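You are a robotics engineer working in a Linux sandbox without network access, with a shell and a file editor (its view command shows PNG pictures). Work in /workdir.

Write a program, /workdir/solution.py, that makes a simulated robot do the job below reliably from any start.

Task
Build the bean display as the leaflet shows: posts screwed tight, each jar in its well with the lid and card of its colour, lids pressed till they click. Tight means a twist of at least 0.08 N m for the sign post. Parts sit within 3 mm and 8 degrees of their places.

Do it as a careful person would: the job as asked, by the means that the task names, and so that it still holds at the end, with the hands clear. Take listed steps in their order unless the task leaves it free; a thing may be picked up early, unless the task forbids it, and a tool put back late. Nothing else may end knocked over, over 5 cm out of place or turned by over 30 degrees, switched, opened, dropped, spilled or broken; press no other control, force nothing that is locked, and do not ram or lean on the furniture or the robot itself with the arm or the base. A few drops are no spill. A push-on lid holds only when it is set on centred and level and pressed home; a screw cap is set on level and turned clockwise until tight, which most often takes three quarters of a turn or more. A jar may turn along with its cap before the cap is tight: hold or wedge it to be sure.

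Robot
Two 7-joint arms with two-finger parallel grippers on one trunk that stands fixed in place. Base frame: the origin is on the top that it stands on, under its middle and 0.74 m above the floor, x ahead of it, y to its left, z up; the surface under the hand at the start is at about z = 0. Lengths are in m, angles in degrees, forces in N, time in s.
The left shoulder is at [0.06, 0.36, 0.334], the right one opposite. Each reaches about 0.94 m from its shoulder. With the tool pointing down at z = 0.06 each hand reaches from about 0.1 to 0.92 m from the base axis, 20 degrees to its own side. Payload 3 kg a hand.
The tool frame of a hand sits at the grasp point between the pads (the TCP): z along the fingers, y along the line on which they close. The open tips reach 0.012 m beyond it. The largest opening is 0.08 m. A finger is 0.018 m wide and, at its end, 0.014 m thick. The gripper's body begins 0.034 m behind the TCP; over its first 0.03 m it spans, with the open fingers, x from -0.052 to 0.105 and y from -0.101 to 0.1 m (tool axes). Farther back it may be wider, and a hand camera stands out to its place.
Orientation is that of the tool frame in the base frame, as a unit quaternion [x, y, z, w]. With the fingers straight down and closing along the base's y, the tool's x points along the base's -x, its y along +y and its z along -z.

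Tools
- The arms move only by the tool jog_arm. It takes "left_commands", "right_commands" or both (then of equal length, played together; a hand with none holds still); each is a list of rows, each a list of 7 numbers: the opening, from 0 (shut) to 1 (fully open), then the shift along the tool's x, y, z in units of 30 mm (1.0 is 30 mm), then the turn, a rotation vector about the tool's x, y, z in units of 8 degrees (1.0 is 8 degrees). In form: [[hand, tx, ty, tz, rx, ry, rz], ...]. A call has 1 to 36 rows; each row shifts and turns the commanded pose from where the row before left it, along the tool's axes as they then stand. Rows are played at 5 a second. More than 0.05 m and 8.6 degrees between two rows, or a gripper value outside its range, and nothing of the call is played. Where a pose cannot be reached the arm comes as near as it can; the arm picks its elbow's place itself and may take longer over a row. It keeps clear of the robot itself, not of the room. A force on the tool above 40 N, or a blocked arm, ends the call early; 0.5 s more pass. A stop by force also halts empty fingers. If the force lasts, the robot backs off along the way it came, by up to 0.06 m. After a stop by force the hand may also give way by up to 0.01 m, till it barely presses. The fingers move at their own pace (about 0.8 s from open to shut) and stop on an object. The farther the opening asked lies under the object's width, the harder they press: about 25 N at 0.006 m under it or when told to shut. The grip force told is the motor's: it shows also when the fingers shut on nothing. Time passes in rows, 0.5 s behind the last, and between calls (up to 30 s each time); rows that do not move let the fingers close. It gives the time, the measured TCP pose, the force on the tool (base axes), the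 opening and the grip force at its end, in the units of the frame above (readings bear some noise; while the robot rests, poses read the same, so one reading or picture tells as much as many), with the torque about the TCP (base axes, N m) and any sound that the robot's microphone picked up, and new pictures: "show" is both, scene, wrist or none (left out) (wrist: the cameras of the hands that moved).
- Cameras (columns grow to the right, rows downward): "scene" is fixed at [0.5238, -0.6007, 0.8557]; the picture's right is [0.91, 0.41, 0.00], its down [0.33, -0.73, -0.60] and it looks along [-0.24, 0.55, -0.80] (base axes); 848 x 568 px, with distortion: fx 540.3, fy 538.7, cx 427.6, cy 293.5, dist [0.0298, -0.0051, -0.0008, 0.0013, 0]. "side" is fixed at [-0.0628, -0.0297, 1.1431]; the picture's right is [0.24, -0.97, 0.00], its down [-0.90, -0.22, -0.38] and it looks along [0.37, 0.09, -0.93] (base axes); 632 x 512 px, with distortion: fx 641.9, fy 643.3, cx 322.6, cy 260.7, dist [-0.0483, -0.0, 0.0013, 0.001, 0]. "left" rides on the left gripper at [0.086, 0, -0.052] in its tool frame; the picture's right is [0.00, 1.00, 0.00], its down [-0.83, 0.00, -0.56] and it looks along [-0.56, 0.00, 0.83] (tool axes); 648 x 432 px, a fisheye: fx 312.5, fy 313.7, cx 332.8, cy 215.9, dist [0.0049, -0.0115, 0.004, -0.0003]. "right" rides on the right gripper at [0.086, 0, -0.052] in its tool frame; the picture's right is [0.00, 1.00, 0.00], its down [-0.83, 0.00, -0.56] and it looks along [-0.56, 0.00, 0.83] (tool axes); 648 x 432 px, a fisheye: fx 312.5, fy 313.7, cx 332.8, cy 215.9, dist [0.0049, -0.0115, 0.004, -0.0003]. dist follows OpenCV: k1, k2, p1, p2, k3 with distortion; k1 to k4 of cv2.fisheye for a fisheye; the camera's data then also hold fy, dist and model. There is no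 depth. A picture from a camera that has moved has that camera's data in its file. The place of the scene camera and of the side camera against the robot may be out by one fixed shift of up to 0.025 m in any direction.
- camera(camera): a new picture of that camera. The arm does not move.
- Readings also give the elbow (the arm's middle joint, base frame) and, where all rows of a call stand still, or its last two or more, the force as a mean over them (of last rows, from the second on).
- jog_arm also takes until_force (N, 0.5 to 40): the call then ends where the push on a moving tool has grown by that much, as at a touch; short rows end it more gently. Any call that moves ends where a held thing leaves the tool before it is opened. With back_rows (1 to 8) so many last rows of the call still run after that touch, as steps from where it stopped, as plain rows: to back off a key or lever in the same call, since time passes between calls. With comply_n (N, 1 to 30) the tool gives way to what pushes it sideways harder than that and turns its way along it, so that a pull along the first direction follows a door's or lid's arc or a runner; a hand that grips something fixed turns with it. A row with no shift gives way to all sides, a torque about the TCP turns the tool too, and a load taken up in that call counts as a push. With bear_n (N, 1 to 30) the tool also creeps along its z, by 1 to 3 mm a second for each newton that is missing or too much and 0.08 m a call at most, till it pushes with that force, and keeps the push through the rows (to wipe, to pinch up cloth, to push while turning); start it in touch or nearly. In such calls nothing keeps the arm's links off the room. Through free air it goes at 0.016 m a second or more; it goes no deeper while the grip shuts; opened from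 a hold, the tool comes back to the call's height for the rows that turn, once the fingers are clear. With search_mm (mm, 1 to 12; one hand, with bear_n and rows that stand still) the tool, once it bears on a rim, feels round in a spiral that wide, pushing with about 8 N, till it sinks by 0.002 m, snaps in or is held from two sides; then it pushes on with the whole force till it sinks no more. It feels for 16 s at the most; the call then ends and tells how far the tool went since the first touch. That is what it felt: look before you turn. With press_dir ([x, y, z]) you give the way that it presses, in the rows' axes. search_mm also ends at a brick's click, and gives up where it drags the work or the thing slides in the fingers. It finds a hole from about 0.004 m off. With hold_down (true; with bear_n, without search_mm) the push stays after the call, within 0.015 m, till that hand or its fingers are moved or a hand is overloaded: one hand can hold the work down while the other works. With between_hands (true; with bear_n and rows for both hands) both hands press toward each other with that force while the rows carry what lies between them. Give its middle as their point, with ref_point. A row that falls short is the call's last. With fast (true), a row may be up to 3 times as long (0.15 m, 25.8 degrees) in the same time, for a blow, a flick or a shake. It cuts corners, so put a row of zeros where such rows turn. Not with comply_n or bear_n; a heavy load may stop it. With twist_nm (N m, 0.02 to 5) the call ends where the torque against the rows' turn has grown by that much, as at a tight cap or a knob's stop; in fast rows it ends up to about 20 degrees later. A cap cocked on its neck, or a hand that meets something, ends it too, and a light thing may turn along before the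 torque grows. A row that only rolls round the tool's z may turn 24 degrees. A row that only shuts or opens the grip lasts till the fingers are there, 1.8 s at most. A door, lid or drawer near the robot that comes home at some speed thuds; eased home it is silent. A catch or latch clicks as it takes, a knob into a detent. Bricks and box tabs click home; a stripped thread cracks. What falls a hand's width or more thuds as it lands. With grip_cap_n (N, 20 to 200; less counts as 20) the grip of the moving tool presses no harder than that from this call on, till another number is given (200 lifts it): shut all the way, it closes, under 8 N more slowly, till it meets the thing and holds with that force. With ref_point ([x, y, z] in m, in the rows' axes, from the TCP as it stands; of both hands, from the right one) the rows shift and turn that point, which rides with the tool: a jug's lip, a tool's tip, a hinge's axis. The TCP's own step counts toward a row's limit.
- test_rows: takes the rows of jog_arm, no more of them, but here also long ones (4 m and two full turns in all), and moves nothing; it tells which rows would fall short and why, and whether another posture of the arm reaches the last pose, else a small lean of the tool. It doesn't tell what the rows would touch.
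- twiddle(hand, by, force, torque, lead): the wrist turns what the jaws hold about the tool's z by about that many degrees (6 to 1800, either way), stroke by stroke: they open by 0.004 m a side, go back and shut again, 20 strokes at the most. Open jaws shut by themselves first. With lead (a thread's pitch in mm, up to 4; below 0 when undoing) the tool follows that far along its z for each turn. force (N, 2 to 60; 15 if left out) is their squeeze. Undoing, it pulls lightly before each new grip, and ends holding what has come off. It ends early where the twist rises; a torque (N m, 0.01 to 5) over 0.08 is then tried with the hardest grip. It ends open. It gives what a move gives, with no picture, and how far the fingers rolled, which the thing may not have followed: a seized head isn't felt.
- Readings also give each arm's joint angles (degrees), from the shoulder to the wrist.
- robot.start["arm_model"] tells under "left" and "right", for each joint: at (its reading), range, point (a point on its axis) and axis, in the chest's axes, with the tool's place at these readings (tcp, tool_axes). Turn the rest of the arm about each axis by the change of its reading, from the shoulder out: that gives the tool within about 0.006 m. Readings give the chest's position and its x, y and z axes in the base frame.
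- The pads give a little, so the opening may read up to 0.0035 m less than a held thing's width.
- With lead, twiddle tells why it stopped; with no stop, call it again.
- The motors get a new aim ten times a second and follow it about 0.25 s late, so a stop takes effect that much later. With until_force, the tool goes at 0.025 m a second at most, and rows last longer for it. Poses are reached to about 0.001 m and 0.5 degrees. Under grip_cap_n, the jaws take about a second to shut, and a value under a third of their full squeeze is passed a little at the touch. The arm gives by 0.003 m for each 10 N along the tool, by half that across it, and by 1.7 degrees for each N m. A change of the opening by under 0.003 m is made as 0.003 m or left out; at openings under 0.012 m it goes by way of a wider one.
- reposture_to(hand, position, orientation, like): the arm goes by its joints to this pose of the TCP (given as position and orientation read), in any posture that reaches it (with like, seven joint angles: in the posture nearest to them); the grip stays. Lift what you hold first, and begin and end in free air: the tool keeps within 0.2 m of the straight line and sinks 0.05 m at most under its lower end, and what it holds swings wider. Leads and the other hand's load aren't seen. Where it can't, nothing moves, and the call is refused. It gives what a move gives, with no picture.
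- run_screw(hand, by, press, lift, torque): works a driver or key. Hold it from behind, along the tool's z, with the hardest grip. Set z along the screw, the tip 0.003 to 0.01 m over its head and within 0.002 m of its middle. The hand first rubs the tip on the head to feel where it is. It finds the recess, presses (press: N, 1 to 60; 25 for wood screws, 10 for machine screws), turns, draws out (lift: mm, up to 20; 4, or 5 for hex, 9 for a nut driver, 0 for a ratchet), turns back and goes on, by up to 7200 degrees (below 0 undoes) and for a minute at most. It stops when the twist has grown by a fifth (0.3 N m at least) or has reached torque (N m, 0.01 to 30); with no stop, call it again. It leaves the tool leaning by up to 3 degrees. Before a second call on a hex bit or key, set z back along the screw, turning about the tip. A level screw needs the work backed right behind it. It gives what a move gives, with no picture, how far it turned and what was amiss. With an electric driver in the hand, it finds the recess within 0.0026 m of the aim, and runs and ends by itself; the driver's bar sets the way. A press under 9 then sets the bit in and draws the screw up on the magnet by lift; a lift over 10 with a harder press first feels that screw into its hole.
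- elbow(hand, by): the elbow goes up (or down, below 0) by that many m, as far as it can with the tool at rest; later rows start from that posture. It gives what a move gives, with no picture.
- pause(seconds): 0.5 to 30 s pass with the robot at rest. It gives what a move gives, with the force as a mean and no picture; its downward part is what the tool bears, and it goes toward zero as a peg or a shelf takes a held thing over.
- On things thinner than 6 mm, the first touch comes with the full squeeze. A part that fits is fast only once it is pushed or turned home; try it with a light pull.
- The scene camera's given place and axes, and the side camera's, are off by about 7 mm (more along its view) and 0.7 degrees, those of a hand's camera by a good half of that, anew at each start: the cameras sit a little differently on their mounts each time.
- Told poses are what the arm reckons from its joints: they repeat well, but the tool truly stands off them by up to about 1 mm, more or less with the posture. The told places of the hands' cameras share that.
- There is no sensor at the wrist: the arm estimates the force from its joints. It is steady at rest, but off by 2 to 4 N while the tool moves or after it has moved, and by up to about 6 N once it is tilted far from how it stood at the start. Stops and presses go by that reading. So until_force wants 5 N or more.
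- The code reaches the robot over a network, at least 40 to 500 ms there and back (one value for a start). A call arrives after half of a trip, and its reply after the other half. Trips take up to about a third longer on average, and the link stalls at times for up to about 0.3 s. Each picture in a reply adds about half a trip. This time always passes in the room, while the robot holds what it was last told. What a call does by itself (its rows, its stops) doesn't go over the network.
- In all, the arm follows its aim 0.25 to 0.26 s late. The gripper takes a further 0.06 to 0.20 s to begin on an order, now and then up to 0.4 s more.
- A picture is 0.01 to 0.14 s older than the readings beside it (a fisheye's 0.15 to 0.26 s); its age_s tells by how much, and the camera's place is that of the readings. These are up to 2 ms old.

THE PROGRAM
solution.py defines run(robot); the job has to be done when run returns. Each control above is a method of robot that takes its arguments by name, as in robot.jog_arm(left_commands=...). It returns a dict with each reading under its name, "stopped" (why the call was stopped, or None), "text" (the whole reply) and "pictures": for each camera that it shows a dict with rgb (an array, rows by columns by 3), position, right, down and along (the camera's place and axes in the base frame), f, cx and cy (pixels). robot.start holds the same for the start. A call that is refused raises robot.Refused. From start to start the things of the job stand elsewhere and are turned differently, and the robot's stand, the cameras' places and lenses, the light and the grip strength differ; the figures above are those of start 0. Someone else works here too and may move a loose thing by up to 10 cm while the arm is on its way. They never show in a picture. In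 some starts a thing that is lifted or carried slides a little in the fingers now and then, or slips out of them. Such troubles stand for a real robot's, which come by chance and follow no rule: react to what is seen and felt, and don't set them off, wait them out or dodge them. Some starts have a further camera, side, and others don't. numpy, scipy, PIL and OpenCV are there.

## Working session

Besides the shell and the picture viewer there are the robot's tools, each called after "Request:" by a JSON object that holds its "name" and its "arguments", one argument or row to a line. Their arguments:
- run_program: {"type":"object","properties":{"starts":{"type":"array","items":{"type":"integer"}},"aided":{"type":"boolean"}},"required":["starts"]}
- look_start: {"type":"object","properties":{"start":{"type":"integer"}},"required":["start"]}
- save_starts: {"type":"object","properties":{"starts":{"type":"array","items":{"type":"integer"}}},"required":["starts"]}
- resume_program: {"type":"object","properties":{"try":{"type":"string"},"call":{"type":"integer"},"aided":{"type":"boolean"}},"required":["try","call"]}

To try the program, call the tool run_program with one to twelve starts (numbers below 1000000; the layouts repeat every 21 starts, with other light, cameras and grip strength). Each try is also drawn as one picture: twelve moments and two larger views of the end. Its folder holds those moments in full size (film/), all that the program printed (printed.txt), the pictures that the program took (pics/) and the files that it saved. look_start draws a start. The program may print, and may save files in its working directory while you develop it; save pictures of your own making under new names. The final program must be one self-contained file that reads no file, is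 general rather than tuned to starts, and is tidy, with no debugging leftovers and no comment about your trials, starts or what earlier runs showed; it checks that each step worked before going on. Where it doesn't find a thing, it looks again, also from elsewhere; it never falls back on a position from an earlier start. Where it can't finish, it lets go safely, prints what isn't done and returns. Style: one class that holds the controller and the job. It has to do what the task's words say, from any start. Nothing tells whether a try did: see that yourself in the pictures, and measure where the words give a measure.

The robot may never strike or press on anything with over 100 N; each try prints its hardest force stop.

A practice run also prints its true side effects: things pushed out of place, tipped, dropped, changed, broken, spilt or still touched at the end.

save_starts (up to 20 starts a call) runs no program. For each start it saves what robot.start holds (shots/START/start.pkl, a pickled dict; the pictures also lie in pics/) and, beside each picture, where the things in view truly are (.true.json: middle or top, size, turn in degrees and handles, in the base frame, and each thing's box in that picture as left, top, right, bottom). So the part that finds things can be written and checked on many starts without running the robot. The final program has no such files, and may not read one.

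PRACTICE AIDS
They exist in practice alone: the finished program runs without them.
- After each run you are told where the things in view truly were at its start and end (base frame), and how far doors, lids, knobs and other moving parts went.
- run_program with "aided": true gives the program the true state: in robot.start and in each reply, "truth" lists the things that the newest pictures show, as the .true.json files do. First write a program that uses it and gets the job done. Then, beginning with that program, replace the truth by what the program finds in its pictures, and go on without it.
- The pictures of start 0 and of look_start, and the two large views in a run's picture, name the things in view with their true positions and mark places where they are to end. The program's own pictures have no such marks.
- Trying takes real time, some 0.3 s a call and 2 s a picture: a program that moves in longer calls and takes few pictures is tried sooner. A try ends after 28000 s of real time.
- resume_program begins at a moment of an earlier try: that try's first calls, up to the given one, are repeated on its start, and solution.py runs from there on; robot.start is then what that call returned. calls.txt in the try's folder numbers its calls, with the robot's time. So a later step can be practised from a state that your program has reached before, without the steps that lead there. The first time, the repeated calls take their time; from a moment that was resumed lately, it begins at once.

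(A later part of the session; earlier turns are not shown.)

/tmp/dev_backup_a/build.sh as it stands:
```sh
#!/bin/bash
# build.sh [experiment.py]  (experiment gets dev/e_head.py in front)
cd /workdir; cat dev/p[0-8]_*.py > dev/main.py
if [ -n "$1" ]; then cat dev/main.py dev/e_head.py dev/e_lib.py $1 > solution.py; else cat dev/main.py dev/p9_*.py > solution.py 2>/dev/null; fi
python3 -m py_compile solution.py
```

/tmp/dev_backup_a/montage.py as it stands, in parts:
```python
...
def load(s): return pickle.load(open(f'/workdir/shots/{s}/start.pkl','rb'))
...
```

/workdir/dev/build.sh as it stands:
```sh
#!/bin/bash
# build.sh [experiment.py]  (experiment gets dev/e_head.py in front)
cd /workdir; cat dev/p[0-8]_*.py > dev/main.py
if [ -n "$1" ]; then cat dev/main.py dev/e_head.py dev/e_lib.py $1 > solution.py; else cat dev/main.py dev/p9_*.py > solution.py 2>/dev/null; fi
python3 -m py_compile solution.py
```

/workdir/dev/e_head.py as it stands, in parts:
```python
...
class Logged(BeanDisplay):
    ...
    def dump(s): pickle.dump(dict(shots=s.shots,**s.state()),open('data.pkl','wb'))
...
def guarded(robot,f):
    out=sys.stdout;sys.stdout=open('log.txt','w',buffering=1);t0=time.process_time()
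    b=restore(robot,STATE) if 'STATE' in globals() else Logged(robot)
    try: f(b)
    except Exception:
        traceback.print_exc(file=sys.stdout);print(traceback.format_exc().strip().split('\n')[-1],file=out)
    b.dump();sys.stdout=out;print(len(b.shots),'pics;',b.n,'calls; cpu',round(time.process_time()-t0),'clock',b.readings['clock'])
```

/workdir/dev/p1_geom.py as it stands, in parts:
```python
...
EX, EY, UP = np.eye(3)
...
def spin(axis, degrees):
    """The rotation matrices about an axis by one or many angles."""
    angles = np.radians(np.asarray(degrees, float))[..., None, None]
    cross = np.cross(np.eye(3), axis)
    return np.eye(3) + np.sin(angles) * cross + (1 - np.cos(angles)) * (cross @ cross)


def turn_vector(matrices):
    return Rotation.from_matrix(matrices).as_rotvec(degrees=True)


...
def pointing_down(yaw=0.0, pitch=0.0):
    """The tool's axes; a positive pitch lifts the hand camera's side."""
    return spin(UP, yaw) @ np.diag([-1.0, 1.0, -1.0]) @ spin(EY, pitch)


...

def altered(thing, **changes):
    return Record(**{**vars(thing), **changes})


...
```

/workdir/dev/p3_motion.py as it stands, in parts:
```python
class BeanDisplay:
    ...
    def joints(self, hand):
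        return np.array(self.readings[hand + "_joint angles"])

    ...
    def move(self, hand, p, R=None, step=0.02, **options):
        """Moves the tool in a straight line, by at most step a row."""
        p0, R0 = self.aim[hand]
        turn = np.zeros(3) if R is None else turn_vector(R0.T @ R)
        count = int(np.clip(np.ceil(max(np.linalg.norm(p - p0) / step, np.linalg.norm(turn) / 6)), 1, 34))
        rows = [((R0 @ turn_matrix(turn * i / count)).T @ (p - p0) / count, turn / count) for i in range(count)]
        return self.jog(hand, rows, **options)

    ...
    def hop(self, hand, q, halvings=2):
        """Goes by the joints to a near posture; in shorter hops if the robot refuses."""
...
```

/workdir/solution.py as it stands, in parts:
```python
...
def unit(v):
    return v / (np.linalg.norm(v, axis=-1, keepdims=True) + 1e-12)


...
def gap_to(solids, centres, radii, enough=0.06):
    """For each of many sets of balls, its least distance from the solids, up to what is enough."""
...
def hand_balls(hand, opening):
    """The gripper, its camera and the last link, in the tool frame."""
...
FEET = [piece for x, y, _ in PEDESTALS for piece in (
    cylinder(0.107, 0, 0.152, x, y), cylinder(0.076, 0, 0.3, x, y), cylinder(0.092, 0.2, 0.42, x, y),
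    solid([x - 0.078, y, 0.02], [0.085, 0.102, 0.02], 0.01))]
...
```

```bash
cd /workdir/dev; cat e_head.py e_all.py fake.py plantest.py res.sh log.sh show.py
```

```text
import pickle, sys, traceback, time, base64, zlib
np.set_printoptions(precision=2,suppress=True,linewidth=200)
def mm(v): return (np.array(v)*1000).round(1)
def nm(t): return f"{t.colour or ''} {t.kind}".strip()
def rd(b,h,tag=''): print(f'  [{b.n}]',tag,'tcp',mm(b.pose(h)[0]),'F',b.push(h),'w',b.width(h),'grip',b.readings[h+'_grasp_force'])
class Logged(BeanDisplay):
    def __init__(s,robot):
        super().__init__(robot);s.shots=[];s.n=0;s.cks=0
    def call(s,control,**a):
        try: r=super().call(control,**a)
        except s.robot.Refused as e:
            print(f'   [{s.n}] REFUSED {control}',e,a.get('hand'),np.array(a.get('like',[])),np.array(a.get('position',[])),'from',s.joints('left'),s.joints('right'));raise
        s.n+=1
        if r.get('stopped'):
            h=a.get('hand') or ('left' if 'left_commands' in a else 'right')
            print(f'   [{s.n}] {control}',h,r['stopped'].split(';')[0].replace('the force on the tool changed by as much as was asked','FORCE'),mm(s.pose(h)[0]),s.push(h))
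        if r.get('heard'): print(f'   [{s.n}] heard',r['heard'])
        if 'search_mm' in a or control=='twiddle': print('      ',{k:v for k,v in r.items() if not k.startswith(('left','right','chest','pictures','text','arm_model','truth','stopped'))})
        return r
    def jog(s,hand,rows,**o):
        p,R=s.aim[hand]
        for shift,turn in rows: p,R=p+R@shift,R@turn_matrix(turn)
        r=super().jog(hand,rows,**o);q,S=s.pose(hand)
        if not r['stopped'] and 'bear_n' not in o and sys._getframe(1).f_code.co_name!='bear' and (np.linalg.norm(q-p)>.003 or np.linalg.norm(turn_vector(S@R.T))>1.5):
            print(f'   [{s.n}] SHORT',hand,'by',mm(q-p),turn_vector(S@R.T),'at',mm(q),'q',s.joints(hand),'|',[l for l in r['text'].split('\n') if not l.startswith(('left_','right_','chest','clock')) and 'joints allow' not in l])
        return r
    def look(s,hand):
        v=super().look(hand);r=s.readings
        pic={**r['pictures'][hand],'rgb':cv2.imencode('.png',r['pictures'][hand]['rgb'])[1]}
        s.in_hands()
        s.shots.append(dict(tag=str(s.n),cam=hand,pic=pic,read={k:x for k,x in r.items() if k not in('pictures','truth','arm_model')},truth=r.get('truth'),things=pickle.dumps(s.things),held={h:(None if t is None else [i for i,u in enumerate(s.things) if u is t][0]) for h,t in s.held.items()}))
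        return v
    def sight(s,views,thing,freedom,error,*a,**k):
        t=super().sight(views,thing,freedom,error,*a,**k)
        print(f'      #{len(s.shots)-1} {sys._getframe(1).f_code.co_name} {nm(thing)} m{t.match:.2f} c{t.cover:.2f} d{mm(t.p-thing.p)} r{turn_vector(t.R@thing.R.T)}')
        return t
    def carry_out(s,thing,plan,*a):
        ckpt(s)
        print(f'== {nm(thing)} {mm(thing.p)} -> {mm(plan.site.p)} {plan.hand} pitch {-np.degrees(np.arcsin(-plan.grip.R[0,2])):.0f} grip {mm(-plan.grip.R.T@plan.grip.p)} cost {plan.cost:.1f} t={s.readings["clock"]:.0f} cpu={time.process_time():.0f}')
        r=super().carry_out(thing,plan,*a)
        if not r: print('   CARRY_OUT FAILED')
        return r
    def lower(s,hand,site,p,R):
        r=super().lower(hand,site,p,R);print(f'   [{s.n}] lower',r,'off',mm(s.pose(hand)[0]-p),'F',s.push(hand),'w',s.width(hand));return r
    def bear(s,hand,force,**o):
        p=s.pose(hand)[0];r=super().bear(hand,force,**o);print(f'   [{s.n}] bear',force,o,'sank',mm(r-p[2]),'went',mm(s.pose(hand)[0]-p),'F',s.push(hand));return r
    def press_home(s,hand,card):
        r=super().press_home(hand,card);print('   press_home',r,'top',mm(card.p[2]+.046));return r
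    def sits(s,*a):
        r=super().sits(*a)
        if not r: print('   SITS FALSE')
        return r
    def relocate(s,thing):
        p=thing.p;r=super().relocate(thing);print('   RELOCATE',nm(thing),r,mm(thing.p-p));return r
    def travel(s,hand,goal):
        r=super().travel(hand,goal)
        if not r: print('   TRAVEL FAILED',hand,goal,'from',s.joints(hand))
        return r
    def state(s): return dict(things=s.things,mount=s.mount,grey=s.grey,order=s.order)
    def dump(s): pickle.dump(dict(shots=s.shots,**s.state()),open('data.pkl','wb'))
def ckpt(b,name=None):
    d={k:v for k,v in b.__dict__.items() if k not in('robot','shots','readings')}
    d['readings']={k:v for k,v in b.readings.items() if k not in('pictures','truth','arm_model')}
    pickle.dump((b.n,d),open(f'ck_{name or b.n}.pkl','wb'));print('-- ckpt',name or b.n,end=' ')
def restore(robot,blob):
    n,d=pickle.loads(zlib.decompress(base64.b64decode(blob)))
    b=Logged.__new__(Logged);b.balked={h:[] for h in HANDS};b.__dict__.update(d);b.robot=robot;b.shots=[];b.n=n;return b
def guarded(robot,f):
    out=sys.stdout;sys.stdout=open('log.txt','w',buffering=1);t0=time.process_time()
    b=restore(robot,STATE) if 'STATE' in globals() else Logged(robot)
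    try: f(b)
    except Exception:
        traceback.print_exc(file=sys.stdout);print(traceback.format_exc().strip().split('\n')[-1],file=out)
    b.dump();sys.stdout=out;print(len(b.shots),'pics;',b.n,'calls; cpu',round(time.process_time()-t0),'clock',b.readings['clock'])
def run(robot):
    def f(b):
        try:
            if not b.surveyed:
                b.survey();ckpt(b,'survey');print(b.order,[(mm(m[:3]),m[3:]) for m in b.mount.values()])
                for t in b.things: print(nm(t),mm(t.p),round(heading(t.R),1),round(t.match,2),round(t.cover,1))
            if not b.sites: b.lay_out()
            if b.open_sites('post'): b.clear_ahead()
            b.assemble()
            ckpt(b,'end');print('DONE')
        finally:
            b.withdraw()
    guarded(robot,f)
from off import *
class Fake:
    class Refused(Exception): pass
    def __init__(s,st):
        s.start=pickle.load(open(f'/workdir/shots/{st}/start.pkl','rb'))
def world(st):
    b=BeanDisplay(Fake(st));T=truths(st)
    sg=[t for t in T if t[0]=='sign'][0][2]
    b.base=part('base',[0.255 if sg[0]>.34 else .205,0.03-0.05*round((0.03-sg[1])/.05),0]);b.things=[b.base]
    lids=list(COLOURS)
    for k,c,p,yaw in T:
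        if k=='post':
            d=spin(UP,yaw)@EX
            b.things+=[part('post',np.r_[p[:2],.018]),part('post',np.r_[p[:2],.018]+.06*d)]
        elif k=='lid': b.things.append(part(k,p*[1,1,0],colour=lids.pop()))
        elif k=='card': b.things.append(part(k,np.r_[p[:2],.005],spin(UP,yaw+90),c))
        elif k=='sign': b.things.append(part(k,p*[1,1,0],spin(UP,yaw+90)))
        else: b.things.append(part(k,p*[1,1,0],colour=c))
    posts, cards = b.all_of("post"), b.all_of("card")
    b.things += [part("holder", *midway(posts, posts[0].p - posts[1].p)),part("rack", *midway(cards, sum(card.R[:, 1] for card in cards))),part('leaflet',[b.base.p[0]+.245,b.base.p[1],0])]
    for t in posts: t.host=b.all_of('holder')[0]
    for t in cards: t.host=b.all_of('rack')[0]
    b.surveyed=True;b.order=list(COLOURS)
    return b,T
def steps(b):
    for t,y in zip(b.all_of('post'),(HOLE_Y,-HOLE_Y)): yield t,b.site('post',None,HOLE_X,y,BASE_TOP)
    for k,x,z in (('jar',WELL_X,BASE_TOP-WELL_DEPTH),('lid',WELL_X,BASE_TOP-WELL_DEPTH+JAR_HEIGHT-LID_DEPTH),('card',SLOT_X,BASE_TOP-SLOT_DEPTH)):
        for c,y in zip(b.order,STATIONS): yield [t for t in b.all_of(k) if t.colour==c][0],b.site(k,c,x,y,z)
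    yield b.all_of('sign')[0],b.site('sign',None,HOLE_X,0,BASE_TOP+WOOD)
    for t,y in zip(b.all_of('finial'),(HOLE_Y,-HOLE_Y)): yield t,b.site('finial',None,HOLE_X,y,BASE_TOP+WOOD+PIN-FINIAL_DEPTH)
def pitch_of(g): return round(np.degrees(np.arcsin(-g.R[0,2])))

def state(run,name):
    n,d=pickle.load(open(f'/workdir/runs/{run}/ck_{name}.pkl','rb'))
    b=BeanDisplay.__new__(BeanDisplay);b.__dict__.update(d);b.random=np.random.default_rng(0);return b
def one(b,k,c): return [t for t in b.all_of(k) if t.colour==c][0]
from fake import *
for st in sys.argv[1:]:
    if '_' in st: b=state(st,'survey');b.sites=[]
    else: b,T=world(int(st))
    t0=time.time();out=[];b.lay_out()
    def carry_out(t,pl,tr):
        final=any(pl.site is s for s in b.sites)
        if not final or pl.cost>11 or t.kind=='post' and pitch_of(pl.grip): out.append(f"{t.kind[:2]}:{pl.hand[0]}{-pitch_of(pl.grip)} c{pl.cost:.0f}"+('' if final else f' RELAY{(t.p*1000).round()[:2]}->{(pl.site.p*1000).round()[:2]}'))
        t.p,t.R,t.host,t.parked=pl.site.p,pl.site.R,pl.site.host,not final;return True
    def reach(card,stance,tr):
        out.append('SLIDE');rack=card.host;b.displace(card,card.p+RACK_SHIFT*unit(min(rack.p-PEDESTALS,key=np.linalg.norm)),card.R);raise StopIteration
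    b.carry_out=carry_out;b.finish=lambda *a:True;b.reach=reach
    b.clear_ahead();out.append(f'({time.time()-t0:.0f}s)')
    for k in STEPS:
        try:
            if k=='card': b.slide_rack()
        except StopIteration: pass
        try: b.do_step(k)
        except RuntimeError as e: out.append('FAIL '+k+str([(t.p*1000).round()[:2] for t in b.all_of(k) if root(t) is not b.base]))
    print(st,b.base.p[:2],round(time.time()-t0),'s',' | '.join(out),flush=True)
#!/bin/bash
# res.sh run ckptname exp.py : builds solution.py with the checkpoint embedded
cd /workdir; dev/build.sh $3
python3 - <<P
import base64,zlib,pickle
raw=open('runs/$1/ck_$2.pkl','rb').read()
open('solution.py','a').write('\nSTATE=%r\n'%base64.b64encode(zlib.compress(raw)).decode())
print('resume at call',pickle.loads(raw)[0])
P
#!/bin/bash
cat /workdir/runs/$1*/log.txt | grep -v '^left_\|^chest' | sed 's/; the commanded pose[^,]*\(, as far along as the tool got\)\?//g; s/the force on the tool changed by as much as was asked/FORCE/g' | cut -c1-${2:-230}
from off import *
# show.py run idx... : raw views with outline overlay of things near the hand
D,V=data(sys.argv[1]);ims=[]
for i in sys.argv[2:]:
    raw=i.endswith('r');v=V[int(i.rstrip('r'))]
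    b=BeanDisplay.__new__(BeanDisplay);b.things=v.things;b.held={h:None for h in HANDS}
    im=cv2.resize(np.clip(v.rgb*1.15,0,255).astype(np.uint8),None,fx=1.25,fy=1.25,interpolation=cv2.INTER_CUBIC)
    for t in [] if raw else v.things:
        if t.kind in OUTLINES and np.linalg.norm(t.p-v.p)<.35:
            rows,n=showing(v,t,b.bulks([t]))
            if len(rows)>5:
                off,sure,_=find_edges(v,t,rows,2.5)
                for u,o,s in zip(project(v,OUTLINES[t.kind].point[rows]@t.R.T+t.p),off,sure):
                    cv2.circle(im,tuple((((u+.5)*1.25-.5)*16).astype(int)),10,(0,255,255) if s>.4 and abs(o)<1.5 else (255,0,255),-1,cv2.LINE_AA,4)
    cv2.putText(im,f'{i} call {v.tag} {v.hand}',(5,20),0,.6,(255,255,0),1);ims.append(im)
sheet(ims,min(2,len(ims)))
```

```bash
cd /workdir/dev; sed -i 's/^def altered(thing, \*\*changes):/def altered(original, **changes):/; s/return Record(\*\*{\*\*vars(thing), \*\*changes})/return Record(**{**vars(original), **changes})/' p1_geom.py; ./build.sh dev/e_all.py; (OMP_NUM_THREADS=1 timeout 560 python3 plantest.py 0 1 2 3 4 5 6 7 8 9 10 > /tmp/pt1.txt 2>&1 &  OMP_NUM_THREADS=1 timeout 560 python3 plantest.py 11 12 13 14 15 16 17 18 19 20 > /tmp/pt2.txt 2>&1; wait); cat /tmp/pt1.txt /tmp/pt2.txt
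```

```text
0 [0.26 0.03] 52 s (7s) | FAIL lid[array([ 185., -341.])]
1 [ 0.26 -0.12] 74 s (15s) | li:r15 c15 | FAIL finial[array([86., 21.])]
2 [ 0.26 -0.17] 37 s (2s) | FAIL card[array([ 332., -413.])]
3 [ 0.2  -0.12] 67 s (9s) | po:l15 c4 | li:r30 c11 | FAIL lid[array([ 195., -382.])] | FAIL card[array([ 289., -499.])]
4 [ 0.26 -0.17] 42 s (2s) | FAIL card[array([ 334., -441.])]
5 [ 0.26 -0.17] 38 s (2s) | FAIL card[array([ 385., -412.])]
6 [ 0.26 -0.17] 54 s (7s) | FAIL lid[array([ 142., -461.])] | FAIL card[array([ 354., -425.])]
7 [ 0.26 -0.17] 27 s (2s) | FAIL card[array([ 457., -447.])]
8 [ 0.26 -0.02] 28 s (1s)
9 [ 0.2  -0.02] 37 s (1s) | ca:l0 c7 RELAY[ 275. -312.]->[158. -62.] | ca:l30 c12
10 [ 0.26 -0.07] 28 s (2s)
11 [0.26 0.13] 72 s fi:r-15 c6 RELAY[151. 226.]->[ 460. -190.] | (7s) | po:l15 c5
12 [ 0.26 -0.17] 41 s (3s) | FAIL card[array([ 364., -447.])]
13 [ 0.26 -0.02] 35 s (3s)
14 [ 0.26 -0.07] 47 s (2s) | FAIL jar[array([298.,  77.])]
15 [0.26 0.13] 42 s (2s) | po:r-15 c4
16 [ 0.26 -0.17] 48 s (2s) | FAIL card[array([ 405., -424.])]
17 [ 0.26 -0.02] 58 s (5s) | FAIL lid[array([ 166., -264.])] | SLIDE
18 [ 0.26 -0.07] 37 s (1s) | po:r15 c4
19 [0.26 0.03] 27 s (1s)
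20 [0.26 0.03] 25 s (2s) | SLIDE
```

```bash
cd /workdir/dev; cat why.py; ls /tmp/dev_backup_a; diff /tmp/dev_backup_a/p5_plan.py p5_plan.py | head -120; diff /tmp/dev_backup_a/p1_geom.py p1_geom.py
```

```text
from fake import *
def why(st,kind,n):
    b,T=world(st);i=0
    for t,site in steps(b):
        if t.kind==kind:
            if i==n:
                print(st,kind,t.p*1000,site.p*1000)
                for nm,x,play,sol in (('take',t,APPROACH_PLAY,b.solids()),('put',site,RELEASE_PLAY,b.solids([t]))):
                    for h in HANDS:
                        S=[(g,b.stance(h,x,g,play,sol,b.joints(h))) for g in grips_for(kind)];S=[(g,s) for g,s in S if s]
                        print('   ',nm,h,len(S),' '.join(f'{-pitch_of(g)}:c{s.cost:.1f}g{s.gap*1000:.0f}' for g,s in S[:6]))
                return
            i+=1
        t.p,t.R=site.p,site.R
if __name__=='__main__':
  for a in sys.argv[1:]:
    st,k,n=a.split(',');why(int(st),k,int(n))
base_x.py
build.sh
calib1.py
calib2.py
cam.py
cover.py
e1.py
e2.py
e3.py
e_all.py
e_head.py
e_lib.py
e_survey.py
fake.py
log.sh
main.py
mont.py
montage.py
off.py
out
p1_geom.py
p2_vision.py
p3_motion.py
p4_look.py
p5_plan.py
p6_handle.py
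p7_job.py
plantest.py
res.sh
show.py
t.py
truth.py
why.py
31c31
<                        cost=cost[i]) for number, i in best.items()]
---
>                        play=play, cost=cost[i]) for number, i in best.items()]
39c39
<         play, plans = APPROACH_PLAY / (1 + (thing.host is not None)), []
---
>         play, plans = APPROACH_PLAY / (1 + (root(thing) is self.base)), []
45c45
<                 plans += [altered(take, cost=take.grip.cost + take.cost + put.cost, play=play, site=site)
---
>                 plans += [altered(take, cost=take.grip.cost + take.cost + put.cost, site=site)
48a49,57
>     def easiest_stance(self, thing, grips, solids):
>         """The best stance of either hand from which to grip a thing where it is, or None."""
>         stances = [stance for hand in HANDS
>                    for stance in self.stances(hand, thing, grips, APPROACH_PLAY, solids + bulk_of(thing))]
>         return min(stances, key=lambda stance: stance.cost + stance.grip.cost, default=None)
> 
>     def standing_on(self, site):
>         return [thing for thing in self.all_of(site.kind) if np.linalg.norm(thing.p - site.p) < 0.012]
> 
52,53c61,62
<             return [altered(other) for other in self.sites if other.kind == thing.kind and other is not site
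<                     and all(np.linalg.norm(other.p - known.p) > 0.01 for known in self.all_of(thing.kind))]
---
>             return [altered(other) for other in self.sites
>                     if other.kind == thing.kind and other is not site and not self.standing_on(other)]
59c59
<     "finial": (2 * FINIAL_RADIUS, FINIAL_DEPTH, 0.006, ROUND, (0.0155, 0.022), (0, 0.005, -0.005)),
---
>     "finial": (2 * FINIAL_RADIUS, FINIAL_DEPTH, 0.004, ROUND, (0.0155, 0.022), (0, 0.005, -0.005)),
65,66c65,69
< APPROACH_PLAY, RELEASE_PLAY, NARROWEST, RISE, HOVER = 0.016, 0.006, 0.012, 0.055, 0.014
< TIGHT, THREAD_PITCH, CLICK_FORCE = 0.08, 1.0, 30
---
> APPROACH_PLAY, RELEASE_PLAY, NARROWEST, RISE, HOVER = 0.016, 0.006, 0.012, 0.055, 0.028
> TIGHT, THREAD_PITCH, THREAD_TURN, CLICK_FORCE = 0.08, 1.0, 1000, 30
> # How far the arm gives for each newton, and how far the rack may be slid out of a pedestal's way.
> GIVE, RACK_SHIFT = 0.0003, 0.033
> PEDESTALS = np.array([[0.06, 0.36, 0], [0.06, -0.36, 0]])
130c133
<                   match=0.0, cover=0.0, host=None)
---
>                   match=0.0, cover=0.0, host=None, parked=False)
207,209c210,212
< FEET = [piece for y in (0.36, -0.36) for piece in (
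<     cylinder(0.107, 0, 0.152, 0.06, y), cylinder(0.076, 0, 0.3, 0.06, y), cylinder(0.092, 0.2, 0.42, 0.06, y),
<     solid([-0.018, y, 0.02], [0.085, 0.102, 0.02], 0.01))]
---
> FEET = [piece for x, y, _ in PEDESTALS for piece in (
>     cylinder(0.107, 0, 0.152, x, y), cylinder(0.076, 0, 0.3, x, y), cylinder(0.092, 0.2, 0.42, x, y),
>     solid([x - 0.078, y, 0.02], [0.085, 0.102, 0.02], 0.01))]
224,225c227,233
< def altered(thing, **changes):
<     return Record(**{**vars(thing), **changes})
---
> def altered(original, **changes):
>     return Record(**{**vars(original), **changes})
> 
> 
> def root(thing):
>     """What a thing sits on in the end, short of the table."""
>     return thing if thing.host is None else root(thing.host)
```

```bash
cd /workdir/dev; cat e1.py; echo ------; cat t.py; echo -----; ls ../runs; grep -l "test_rows" ../runs/*/solution.py ../runs/*/calls.txt 2>/dev/null
```

```text
def run(robot):
    def f(b):
        for k in (0,1):
            sites=[s for s in b.sites if s.kind=='finial' and not s.done]
            t,pl=b.choose(sites[:1]);h=pl.hand;site=pl.site
            print(h,'pitch',-np.degrees(np.arcsin(-pl.grip.R[0,2])),mm(-pl.grip.R.T@pl.grip.p),pl.cost)
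            b.take(t,pl,False);p,R=b.take_aim(h,site)
            b.move(h,p+.015*UP,R,step=.004,until_force=10);ckpt(b)
            for i in range(12):
                b.jog(h,[(-.002*UP@R,np.zeros(3))]);print('   off',mm(b.pose(h)[0]-p),b.push(h),b.width(h))
                if b.push(h)[2]>12: break
            b.look(h)
            if k==0:
                b.bear(h,25);print('   off',mm(b.pose(h)[0]-p))
            F=b.push(h)[2]
            b.jog(h,[(.0003*F*UP@R,np.zeros(3))]);print('   off',mm(b.pose(h)[0]-p),b.push(h))
            if k==1:
                r=b.call('twiddle',hand=h,by=400,force=15,torque=.05,lead=0.001);print('   off',mm(b.pose(h)[0]-p),b.push(h))
                b.opening[h]=b.width(h)
            else:
                for i in range(3):
                    b.jog(h,[(.001*UP@R,np.zeros(3))]);print('   pull off',mm(b.pose(h)[0]-p),b.push(h),b.width(h))
                b.jog(h,[(-.003*UP@R,np.zeros(3))])
            b.aim[h]=b.pose(h);b.let_go(h);t.p,t.R,t.host=site.p,site.R,site.host;site.done,site.thing=True,t
            b.sits(t,site,[b.look(h)])
        for h in HANDS:
            for t in b.all_of('finial'):
                v=b.look_at(h,t.p,.16,pitches=(-15,0))
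                if v: b.sight([b.register(v)],t,free(.001,.001,.004,0,0,0),.005)
    guarded(robot,f)
------
from fake import *
D,V=data('021_start20');b=state('021_start20','sign')
t=b.all_of('sign')[0];s=[s for s in b.sites if s.kind=='sign'][0]
print(t.p,s.p,heading(t.R),heading(s.R),t.host is b.base)
seen=b.sight([V[19]],t,free(0.002, 0.002, 0.003, 1.5, 1.5, 1.5),.005);print(seen.p*1000,s.p*1000,seen.match,seen.cover,lean(seen.R),seen.doubt)
print(b.sits(t,s,[V[19]]))
-----
003_start0
004_start0
004_start13
004_start18
005_start0
006_start0
007_start0
007_start15
008_start1
008_start10
008_start2
008_start3
008_start4
008_start5
008_start6
008_start7
008_start8
008_start9
009_start11
009_start2
010_start13
011_start13
012_start13
013_start13
014_start13
015_start13
016_start20
017_start20
018_start20
019_start20
020_start20
021_start20
022_start20
../runs/003_start0/solution.py
../runs/018_start20/solution.py
../runs/019_start20/solution.py
../runs/003_start0/calls.txt
../runs/018_start20/calls.txt
../runs/019_start20/calls.txt
```

```bash
cd /workdir; ls shots/0 shots/0/pics; python3 -c "
import json
d=json.load(open('shots/0/pics/000_scene.true.json'))
print(type(d)); 
for t in (d if isinstance(d,list) else d.items()): print(str(t)[:260])
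"
```

```text
shots/0:
pics
start.pkl

shots/0/pics:
000_left.json
000_left.png
000_left.true.json
000_right.json
000_right.png
000_right.true.json
000_scene.json
000_scene.png
000_scene.true.json
000_side.json
000_side.png
000_side.true.json
<class 'dict'>
('time_s', 0.0)
('things', [{'name': 'house blend jar', 'centre': [0.485, 0.402, 0.031], 'size': [0.051, 0.051, 0.062], 'yaw': -29.0, 'tilt': 0, 'foot_top_z': [0.0, 0.062], 'box': [587, 171, 616, 206]}, {'name': 'house blend card', 'centre': [0.324, -0.301, 0.028], 'size': [0
```

```bash
cd /workdir; python3 -c "
import json
d=json.load(open('shots/0/pics/000_scene.true.json'))
for t in d['things']: print(t)
print([k for k in d])
"; for r in 018 019; do echo == $r; awk '/^def run\(robot\)/,0' runs/${r}_start20/solution.py | grep -v '^STATE' | cut -c1-260; cut -c1-250 runs/${r}_start20/log.txt | head -50; done
```

```text
{'name': 'house blend jar', 'centre': [0.485, 0.402, 0.031], 'size': [0.051, 0.051, 0.062], 'yaw': -29.0, 'tilt': 0, 'foot_top_z': [0.0, 0.062], 'box': [587, 171, 616, 206]}
{'name': 'house blend card', 'centre': [0.324, -0.301, 0.028], 'size': [0.056, 0.004, 0.046], 'yaw': -81.0, 'tilt': 0, 'foot_top_z': [0.005, 0.051], 'box': [396, 411, 409, 453]}
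{'name': 'highland coffee jar', 'centre': [0.268, 0.289, 0.031], 'size': [0.051, 0.051, 0.062], 'yaw': -107.0, 'tilt': 0, 'foot_top_z': [0.0, 0.062], 'box': [480, 176, 506, 212]}
{'name': 'highland coffee card', 'centre': [0.312, -0.222, 0.028], 'size': [0.056, 0.004, 0.046], 'yaw': -81.0, 'tilt': 0, 'foot_top_z': [0.005, 0.051], 'box': [410, 369, 422, 408]}
{'name': 'filter coffee jar', 'centre': [0.125, 0.231, 0.031], 'size': [0.051, 0.051, 0.062], 'yaw': 135.0, 'tilt': 0, 'foot_top_z': [0.0, 0.062], 'box': [413, 175, 436, 209]}
{'name': 'filter coffee card', 'centre': [0.379, -0.293, 0.028], 'size': [0.056, 0.004, 0.046], 'yaw': -81.0, 'tilt': 0, 'foot_top_z': [0.005, 0.051], 'box': [430, 420, 442, 462]}
{'name': 'valley coffee jar', 'centre': [0.26, 0.372, 0.031], 'size': [0.051, 0.051, 0.062], 'yaw': 139.0, 'tilt': 0, 'foot_top_z': [0.0, 0.062], 'box': [490, 153, 514, 184]}
{'name': 'valley coffee card', 'centre': [0.367, -0.214, 0.028], 'size': [0.056, 0.004, 0.046], 'yaw': -81.0, 'tilt': 0, 'foot_top_z': [0.005, 0.051], 'box': [442, 377, 453, 416]}
{'name': 'brass finial', 'centre': [0.446, -0.16, 0.013], 'size': [0.02, 0.02, 0.026], 'yaw': 174.0, 'tilt': 0, 'foot_top_z': [0.0, 0.026], 'box': [496, 386, 508, 401]}
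{'name': 'brass finial', 'centre': [0.038, 0.186, 0.013], 'size': [0.02, 0.02, 0.026], 'yaw': 157.0, 'tilt': 0, 'foot_top_z': [0.0, 0.026], 'box': [376, 195, 386, 208]}
{'name': 'header sign', 'centre': [0.368, 0.029, 0.023], 'size': [0.36, 0.018, 0.045], 'yaw': -93.0, 'tilt': 0, 'foot_top_z': [0.0, 0.045], 'box': [453, 226, 534, 375]}
{'name': 'jar lid', 'centre': [0.185, -0.341, 0.008], 'size': [0.052, 0.052, 0.015], 'yaw': 98.0, 'tilt': 0, 'foot_top_z': [0.0, 0.015], 'box': [301, 411, 334, 444]}
{'name': 'jar lid', 'centre': [0.552, 0.317, 0.008], 'size': [0.052, 0.052, 0.015], 'yaw': 25.0, 'tilt': 0, 'foot_top_z': [0.0, 0.015], 'box': [607, 219, 632, 240]}
{'name': 'jar lid', 'centre': [0.505, -0.338, 0.008], 'size': [0.052, 0.052, 0.015], 'yaw': -21.0, 'tilt': 0, 'foot_top_z': [0.0, 0.015], 'box': [482, 486, 518, 525]}
{'name': 'jar lid', 'centre': [0.448, -0.092, 0.008], 'size': [0.052, 0.052, 0.015], 'yaw': -93.0, 'tilt': 0, 'foot_top_z': [0.0, 0.015], 'box': [500, 349, 530, 378]}
{'name': 'sign post', 'centre': [0.381, 0.325, 0.09], 'size': [0.018, 0.018, 0.163], 'yaw': -82.0, 'tilt': 0, 'foot_top_z': [0.008, 0.171], 'box': [542, 145, 560, 197]}
['time_s', 'things']
== 018
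def run(robot):
    def f(b):
        h='right'
        b.move(h,np.array([.35,0,.3]),step=.04)
        p0,R0=b.aim[h]
        for yaw in (0,90):
          for poses in ([([.3,0,.1],yaw),([0,0,.1],yaw)],[([.3,.36,.1],yaw),([0.06,.36,.1],yaw)],[([.3,0,.1],yaw),([0,0,.1],yaw),([.3,0,.05],yaw),([0,0,.05],yaw)],[([.3,0,.1],yaw)]):
            t=time.time()
            r=robot.test_rows(right_commands=rows_to(p0,R0,[(np.array(p),pointing_down(y)) for p,y in poses]))
            print(poses,r,time.time()-t)
    guarded(robot,f)
[([0.3, 0, 0.1], 0), ([0, 0, 0.1], 0)] {'stopped': None, 'text': "right hand would fall short: row 2 (row 2: the arm would meet the robot's body; short by 0.114 m and 0.0 degrees; no clear posture reaches the last pose from here)", 'right hand would 
[([0.3, 0.36, 0.1], 0), ([0.06, 0.36, 0.1], 0)] {'stopped': None, 'text': 'right hand would fall short: row 2 (row 2: the arm would meet the other arm; short by 0.204 m and 0.0 degrees; no clear posture reaches the last pose from here)', 'right hand 
[([0.3, 0, 0.1], 0), ([0, 0, 0.1], 0), ([0.3, 0, 0.05], 0), ([0, 0, 0.05], 0)] {'stopped': None, 'text': "right hand would fall short: row 2, 3, 4 (row 2: the arm would meet the robot's body; short by 0.114 m and 0.0 degrees; no clear posture reaches
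[([0.3, 0, 0.1], 0)] {'stopped': None, 'text': 'every row is in reach', 'every row is in reach': '', 'pictures': {}} 0.12075114250183105
[([0.3, 0, 0.1], 90), ([0, 0, 0.1], 90)] {'stopped': None, 'text': "right hand would fall short: row 2 (row 2: the arm would meet the robot's body; short by 0.11 m and 0.0 degrees; no clear posture reaches the last pose from here)", 'right hand would
[([0.3, 0.36, 0.1], 90), ([0.06, 0.36, 0.1], 90)] {'stopped': None, 'text': 'right hand would fall short: row 2 (row 2: the arm would meet the other arm; short by 0.216 m and 0.0 degrees; no clear posture reaches the last pose from here)', 'right han
[([0.3, 0, 0.1], 90), ([0, 0, 0.1], 90), ([0.3, 0, 0.05], 90), ([0, 0, 0.05], 90)] {'stopped': None, 'text': "right hand would fall short: row 2, 3, 4 (row 2: the arm would meet the robot's body; short by 0.11 m and 0.0 degrees; no clear posture reac
[([0.3, 0, 0.1], 90)] {'stopped': None, 'text': 'every row is in reach', 'every row is in reach': '', 'pictures': {}} 0.12078452110290527
== 019
def run(robot):
    def f(b):
        h='right';out=[]
        b.move(h,np.array([.35,0,.3]),step=.04)
        print(b.hop('left',np.array([-70,-20,0,110,0,85,0.])),b.joints('left'))
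        p0,R0=b.aim[h]
        for name,c,phis in (('mast',[0,0],(0,-60)),('other',[.06,.36],(-20,-60)),('own',[.06,-.36],(60,0))):
          for phi in phis:
            d=spin(UP,phi)@EX
            for z in (.02,.06,.1,.16,.25):
              for yaw,pitch in ((0,0),(90,0),(-90,0),(45,0),(0,30),(0,-30),(90,30),(-90,30)):
                R=pointing_down(yaw+(phi if name!='mast' else 0),pitch);a=np.r_[c,z]+(.3 if name=='own' else .25)*d+(.05*d if name=='own' else 0);e=np.r_[c,z]
                try: r=robot.test_rows(right_commands=rows_to(p0,R0,[(a+.0*UP,R),(e,R)]))['text']
                except robot.Refused as x: r='REFUSED '+str(x)
                out.append((name,c,phi,z,yaw,pitch,a,e,R,r))
        pickle.dump((out,b.joints('left'),b.joints('right'),b.arms),open('probe.pkl','wb'))
    guarded(robot,f)
True [-69.2 -20.1  -0.7 110.1  -0.1  84.9   0.1]
```

Request:
{"name": "look_start", "arguments": {
  "start": 7
}}

```text
clock: 0.0
left_position: [0.5969, 0.0243, 0.3125]
left_orientation: [0.0, 1.0, 0.0, -0.001]
left_contact_force: [0.0, 0.0, 0.0]
left_moment: [0.0, 0.0, 0.0]
left_width: 0.08
left_grasp_force: 0.0
left_joint angles: [28.1, 15.7, 4.4, 100.7, -1.3, 63.8, 32.9]
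left_elbow: [0.2019, 0.2769, 0.616]
right_position: [0.4932, -0.4023, 0.2844]
right_orientation: [0.0, 1.0, 0.0, 0.0]
right_contact_force: [0.0, 0.0, 0.0]
right_moment: [0.0, 0.0, 0.0]
right_width: 0.08
right_grasp_force: 0.2
right_joint angles: [-7.1, -15.9, 1.5, 143.6, 0.5, 52.4, -6.0]
right_elbow: [0.0531, -0.357, 0.661]
chest position: [0.0, 0.0001, 0.3341]
chest axes: [[1.0, 0.0, 0.0], [0.0, 1.0, 0.0], [0.0, 0.0, 1.0]]
pictures: runs/023_start7/pics/000_scene.png, runs/023_start7/pics/000_right.png, runs/023_start7/pics/000_left.png, runs/023_start7/pics/000_side.png
```

View /workdir/runs/023_start7/pics/000_scene.png

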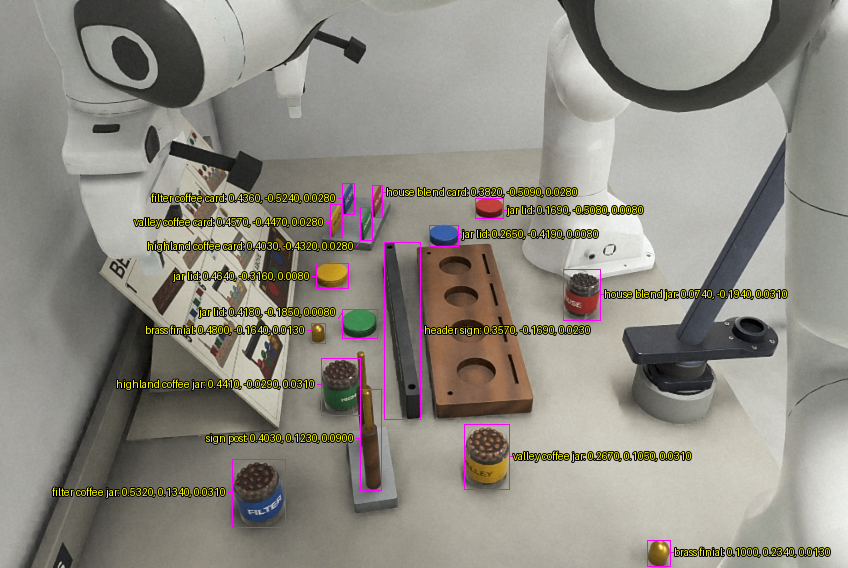

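```bash
cd /workdir; awk '/^def rows_to/,/^def run/' runs/019_start20/solution.py | head -20; cd dev; cat > t.py <<'E'
from fake import *
import re
out,ql,qr,arms=pickle.load(open('/workdir/runs/019_start20/probe.pkl','rb'))
for name,c,phi,z,yaw,pitch,a,e,R,r in out:
    if name=='mast' or z>.06: continue
    m=re.findall(r'row (\d+): ([^;]*); short by ([\d.]+) m and ([\d.]+)',r)
    s=''
    if m and m[0][0]=='2':
        p=e+unit(a-e)*float(m[0][2]);B=hand_balls('right',.08)
        s=f'r={float(m[0][2])*1000:.0f} gap {gap_to(FEET,(B[:,:3]@R.T+p)[None],B[:,3])[0]*1000:.0f} {m[0][1][-22:]} {m[0][3]}'
    else: s=str(m[:1])[:70]
    print(name,phi,z,yaw,pitch,s)
E
python3 t.py
```

```text
def rows_to(p0,R0,poses):
    out=[]
    for p,R in poses:
        out.append([1.0,*map(float,R0.T@(p-p0)/.03),*map(float,turn_vector(R0.T@R)/8)]);p0,R0=p,R
    return out
def run(robot):
other -20 0.02 0 0 r=214 gap -7  meet the robot's body 0.0
other -20 0.02 90 0 r=208 gap -4  meet the robot's body 0.0
other -20 0.02 -90 0 [('1', "the arm would meet the robot's body", '0.091', '25.0')]
other -20 0.02 45 0 r=165 gap -10 uld meet the other arm 0.0
other -20 0.02 0 30 r=164 gap -14  meet the robot's body 0.0
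other -20 0.02 0 -30 [('1', 'the arm would meet the other arm', '0.065', '5.0')]
other -20 0.02 90 30 r=210 gap 0 uld meet the other arm 0.0
other -20 0.02 -90 30 r=204 gap -6  meet the robot's body 0.0
other -20 0.06 0 0 r=214 gap -7  meet the robot's body 0.0
other -20 0.06 90 0 r=208 gap -4  meet the robot's body 0.0
other -20 0.06 -90 0 [('1', 'the arm would meet the other arm', '0.091', '27.0')]
other -20 0.06 45 0 r=189 gap 11 uld meet the other arm 0.0
other -20 0.06 0 30 r=162 gap -11  meet the robot's body 0.0
other -20 0.06 0 -30 [('1', 'the arm would meet the other arm', '0.081', '7.0')]
other -20 0.06 90 30 [('1', 'the arm would meet the other arm', '0.01', '2.0')]
other -20 0.06 -90 30 r=225 gap 15 uld meet the other arm 0.0
other -60 0.02 0 0 r=214 gap -7  meet the robot's body 0.0
other -60 0.02 90 0 r=209 gap -3  meet the robot's body 0.0
other -60 0.02 -90 0 [('1', "the arm would meet the robot's body", '0.137', '58.0')]
other -60 0.02 45 0 r=169 gap -6  meet the robot's body 0.0
other -60 0.02 0 30 r=166 gap -12  meet the robot's body 0.0
other -60 0.02 0 -30 [('1', "the arm would meet the robot's body", '0.058', '11.0')]
other -60 0.02 90 30 r=205 gap -5  meet the robot's body 0.0
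other -60 0.02 -90 30 [('1', "the arm would meet the robot's body", '0.042', '17.0')]
other -60 0.06 0 0 r=214 gap -7  meet the robot's body 0.0
other -60 0.06 90 0 r=209 gap -3  meet the robot's body 0.0
other -60 0.06 -90 0 [('1', "the arm would meet the robot's body", '0.126', '58.0')]
other -60 0.06 45 0 r=169 gap -6 uld meet the other arm 0.0
other -60 0.06 0 30 r=162 gap -11  meet the robot's body 0.0
other -60 0.06 0 -30 [('1', "the arm would meet the robot's body", '0.048', '10.0')]
other -60 0.06 90 30 r=205 gap -5  meet the robot's body 0.0
other -60 0.06 -90 30 [('1', 'joint 7 at its end (1 is at the shoulder)', '0.072', '34.0')]
own 60 0.02 0 0 r=214 gap -7  meet the robot's body 0.0
own 60 0.02 90 0 r=209 gap -3  meet the robot's body 0.0
own 60 0.02 -90 0 r=205 gap -7  meet the robot's body 0.0
own 60 0.02 45 0 r=167 gap -8  meet the robot's body 0.0
own 60 0.02 0 30 r=166 gap -12  meet the robot's body 0.0
own 60 0.02 0 -30 r=243 gap 3 (1 is at the shoulder) 0.0
own 60 0.02 90 30 r=204 gap -6  meet the robot's body 0.0
own 60 0.02 -90 30 r=205 gap -5  meet the robot's body 0.0
own 60 0.06 0 0 r=237 gap 16 (1 is at the shoulder) 0.0
own 60 0.06 90 0 r=237 gap 25 (1 is at the shoulder) 0.0
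own 60 0.06 -90 0 r=237 gap 25 (1 is at the shoulder) 0.0
own 60 0.06 45 0 r=237 gap 55 (1 is at the shoulder) 0.0
own 60 0.06 0 30 r=162 gap -11  meet the robot's body 0.0
own 60 0.06 0 -30 r=278 gap 38  meet the robot's body 0.0
own 60 0.06 90 30 r=230 gap 20 (1 is at the shoulder) 0.0
own 60 0.06 -90 30 r=227 gap 17 (1 is at the shoulder) 0.0
own 0 0.02 0 0 r=212 gap -9 (1 is at the shoulder) 0.0
own 0 0.02 90 0 r=212 gap -0 (1 is at the shoulder) 0.0
own 0 0.02 -90 0 r=212 gap -0 (1 is at the shoulder) 0.0
own 0 0.02 45 0 r=170 gap -6  meet the robot's body 0.0
own 0 0.02 0 30 r=163 gap -15  meet the robot's body 0.0
own 0 0.02 0 -30 r=259 gap 19  meet the robot's body 0.0
own 0 0.02 90 30 r=202 gap -8  meet the robot's body 0.0
own 0 0.02 -90 30 r=202 gap -8  meet the robot's body 0.0
own 0 0.06 0 0 r=237 gap 16 (1 is at the shoulder) 0.0
own 0 0.06 90 0 r=240 gap 28 (1 is at the shoulder) 0.0
own 0 0.06 -90 0 r=237 gap 25 (1 is at the shoulder) 0.0
own 0 0.06 45 0 r=239 gap 57 (1 is at the shoulder) 0.0
own 0 0.06 0 30 r=161 gap -12  meet the robot's body 0.0
own 0 0.06 0 -30 r=277 gap 37  meet the robot's body 0.0
own 0 0.06 90 30 r=228 gap 18 (1 is at the shoulder) 0.0
own 0 0.06 -90 30 r=228 gap 18 (1 is at the shoulder) 0.0
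```

```bash
cd /workdir/dev; cat > e1.py <<'E'
def rows_to(p0,R0,poses,w):
    out=[]
    for p,R in poses:
        out.append([w,*map(float,R0.T@(p-p0)/.03),*map(float,turn_vector(R0.T@R)/8)]);p0,R0=p,R
    return out
def run(robot):
    def f(b):
        h='left';out=[]
        b.move('right',np.array([.45,-.45,.35]),step=.04)
        print(b.hop('right',np.array([-80,-20,0,110,0,85,0.])),b.joints('right'))
        b.move(h,np.array([.38,-.12,.3]),pointing_down(-50),step=.04)
        p0,R0=b.aim[h];c=np.array([.06,-.36]);print(b.joints(h))
        for phi in (0,35,70):
            d=spin(UP,phi)@EX
            for z in (.02,.066):
              for yaw in range(-165,181,15):
                for pitch in (0,15,-15,30,-30,42,-42,52) if z<.03 else (0,30,-30,42,-42):
                  R=pointing_down(yaw+phi,pitch);a=np.r_[c,z]+.25*d;e=np.r_[c,z]
                  try: r=robot.test_rows(left_commands=rows_to(p0,R0,[(p0,pointing_down(yaw+phi)),(a+.1*d+.1*UP,R),(a,R),(e,R)],.15))['text']
                  except robot.Refused as x: r='REFUSED '+str(x)
                  out.append((phi,z,yaw,pitch,a,e,R,r))
        pickle.dump((out,b.joints('left'),b.joints('right'),b.arms),open('probe.pkl','wb'))
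    guarded(robot,f)
E
./build.sh dev/e1.py
```

```text
(no output)
```

Request:
{"name": "run_program", "arguments": {
  "starts": [7]
}}

```text
start 7: the program ran to its end; ended at 289 s after 939 calls; force stops 0; side effects: none; picture: runs/024_start7/film.png
truly, at the start (base frame, m): house blend jar middle [0.074, -0.194, 0.031], turned -64.0 degrees; house blend card middle [0.382, -0.509, 0.028], turned -105.0 degrees; highland coffee jar middle [0.441, -0.029, 0.031], turned -133.0 degrees; highland coffee card middle [0.403, -0.432, 0.028], turned -105.0 degrees; filter coffee jar middle [0.532, 0.134, 0.031], turned 27.0 degrees; filter coffee card middle [0.436, -0.524, 0.028], turned -105.0 degrees; valley coffee jar middle [0.267, 0.105, 0.031], turned -41.0 degrees; valley coffee card middle [0.457, -0.447, 0.028], turned -105.0 degrees; brass finial middle [0.48, -0.164, 0.013], turned -165.0 degrees; brass finial middle [0.1, 0.234, 0.013], turned -75.0 degrees; header sign middle [0.357, -0.169, 0.023], turned -87.0 degrees; jar lid middle [0.169, -0.508, 0.008], turned 16.0 degrees; jar lid middle [0.418, -0.185, 0.008], turned -96.0 degrees; jar lid middle [0.265, -0.419, 0.008], turned -125.0 degrees; jar lid middle [0.464, -0.316, 0.008], turned 163.0 degrees; sign post middle [0.403, 0.123, 0.09], turned -85.0 degrees
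truly, at the end (base frame, m): house blend jar middle [0.074, -0.194, 0.031], turned -64.0 degrees; house blend card middle [0.382, -0.509, 0.028], turned -105.0 degrees; highland coffee jar middle [0.441, -0.029, 0.031], turned -133.0 degrees; highland coffee card middle [0.403, -0.432, 0.028], turned -105.0 degrees; filter coffee jar middle [0.532, 0.134, 0.031], turned 27.0 degrees; filter coffee card middle [0.436, -0.524, 0.028], turned -105.0 degrees; valley coffee jar middle [0.267, 0.105, 0.031], turned -41.0 degrees; valley coffee card middle [0.457, -0.447, 0.028], turned -105.0 degrees; brass finial middle [0.48, -0.164, 0.013], turned -165.0 degrees; brass finial middle [0.1, 0.234, 0.013], turned -75.0 degrees; header sign middle [0.357, -0.169, 0.023], turned -87.0 degrees; jar lid middle [0.169, -0.508, 0.008], turned 16.0 degrees; jar lid middle [0.418, -0.185, 0.008], turned -96.0 degrees; jar lid middle [0.265, -0.419, 0.008], turned -125.0 degrees; jar lid middle [0.464, -0.316, 0.008], turned 163.0 degrees; sign post middle [0.403, 0.123, 0.09], turned -85.0 degrees
0 pics; 3 calls; cpu 2 clock 7.0
```

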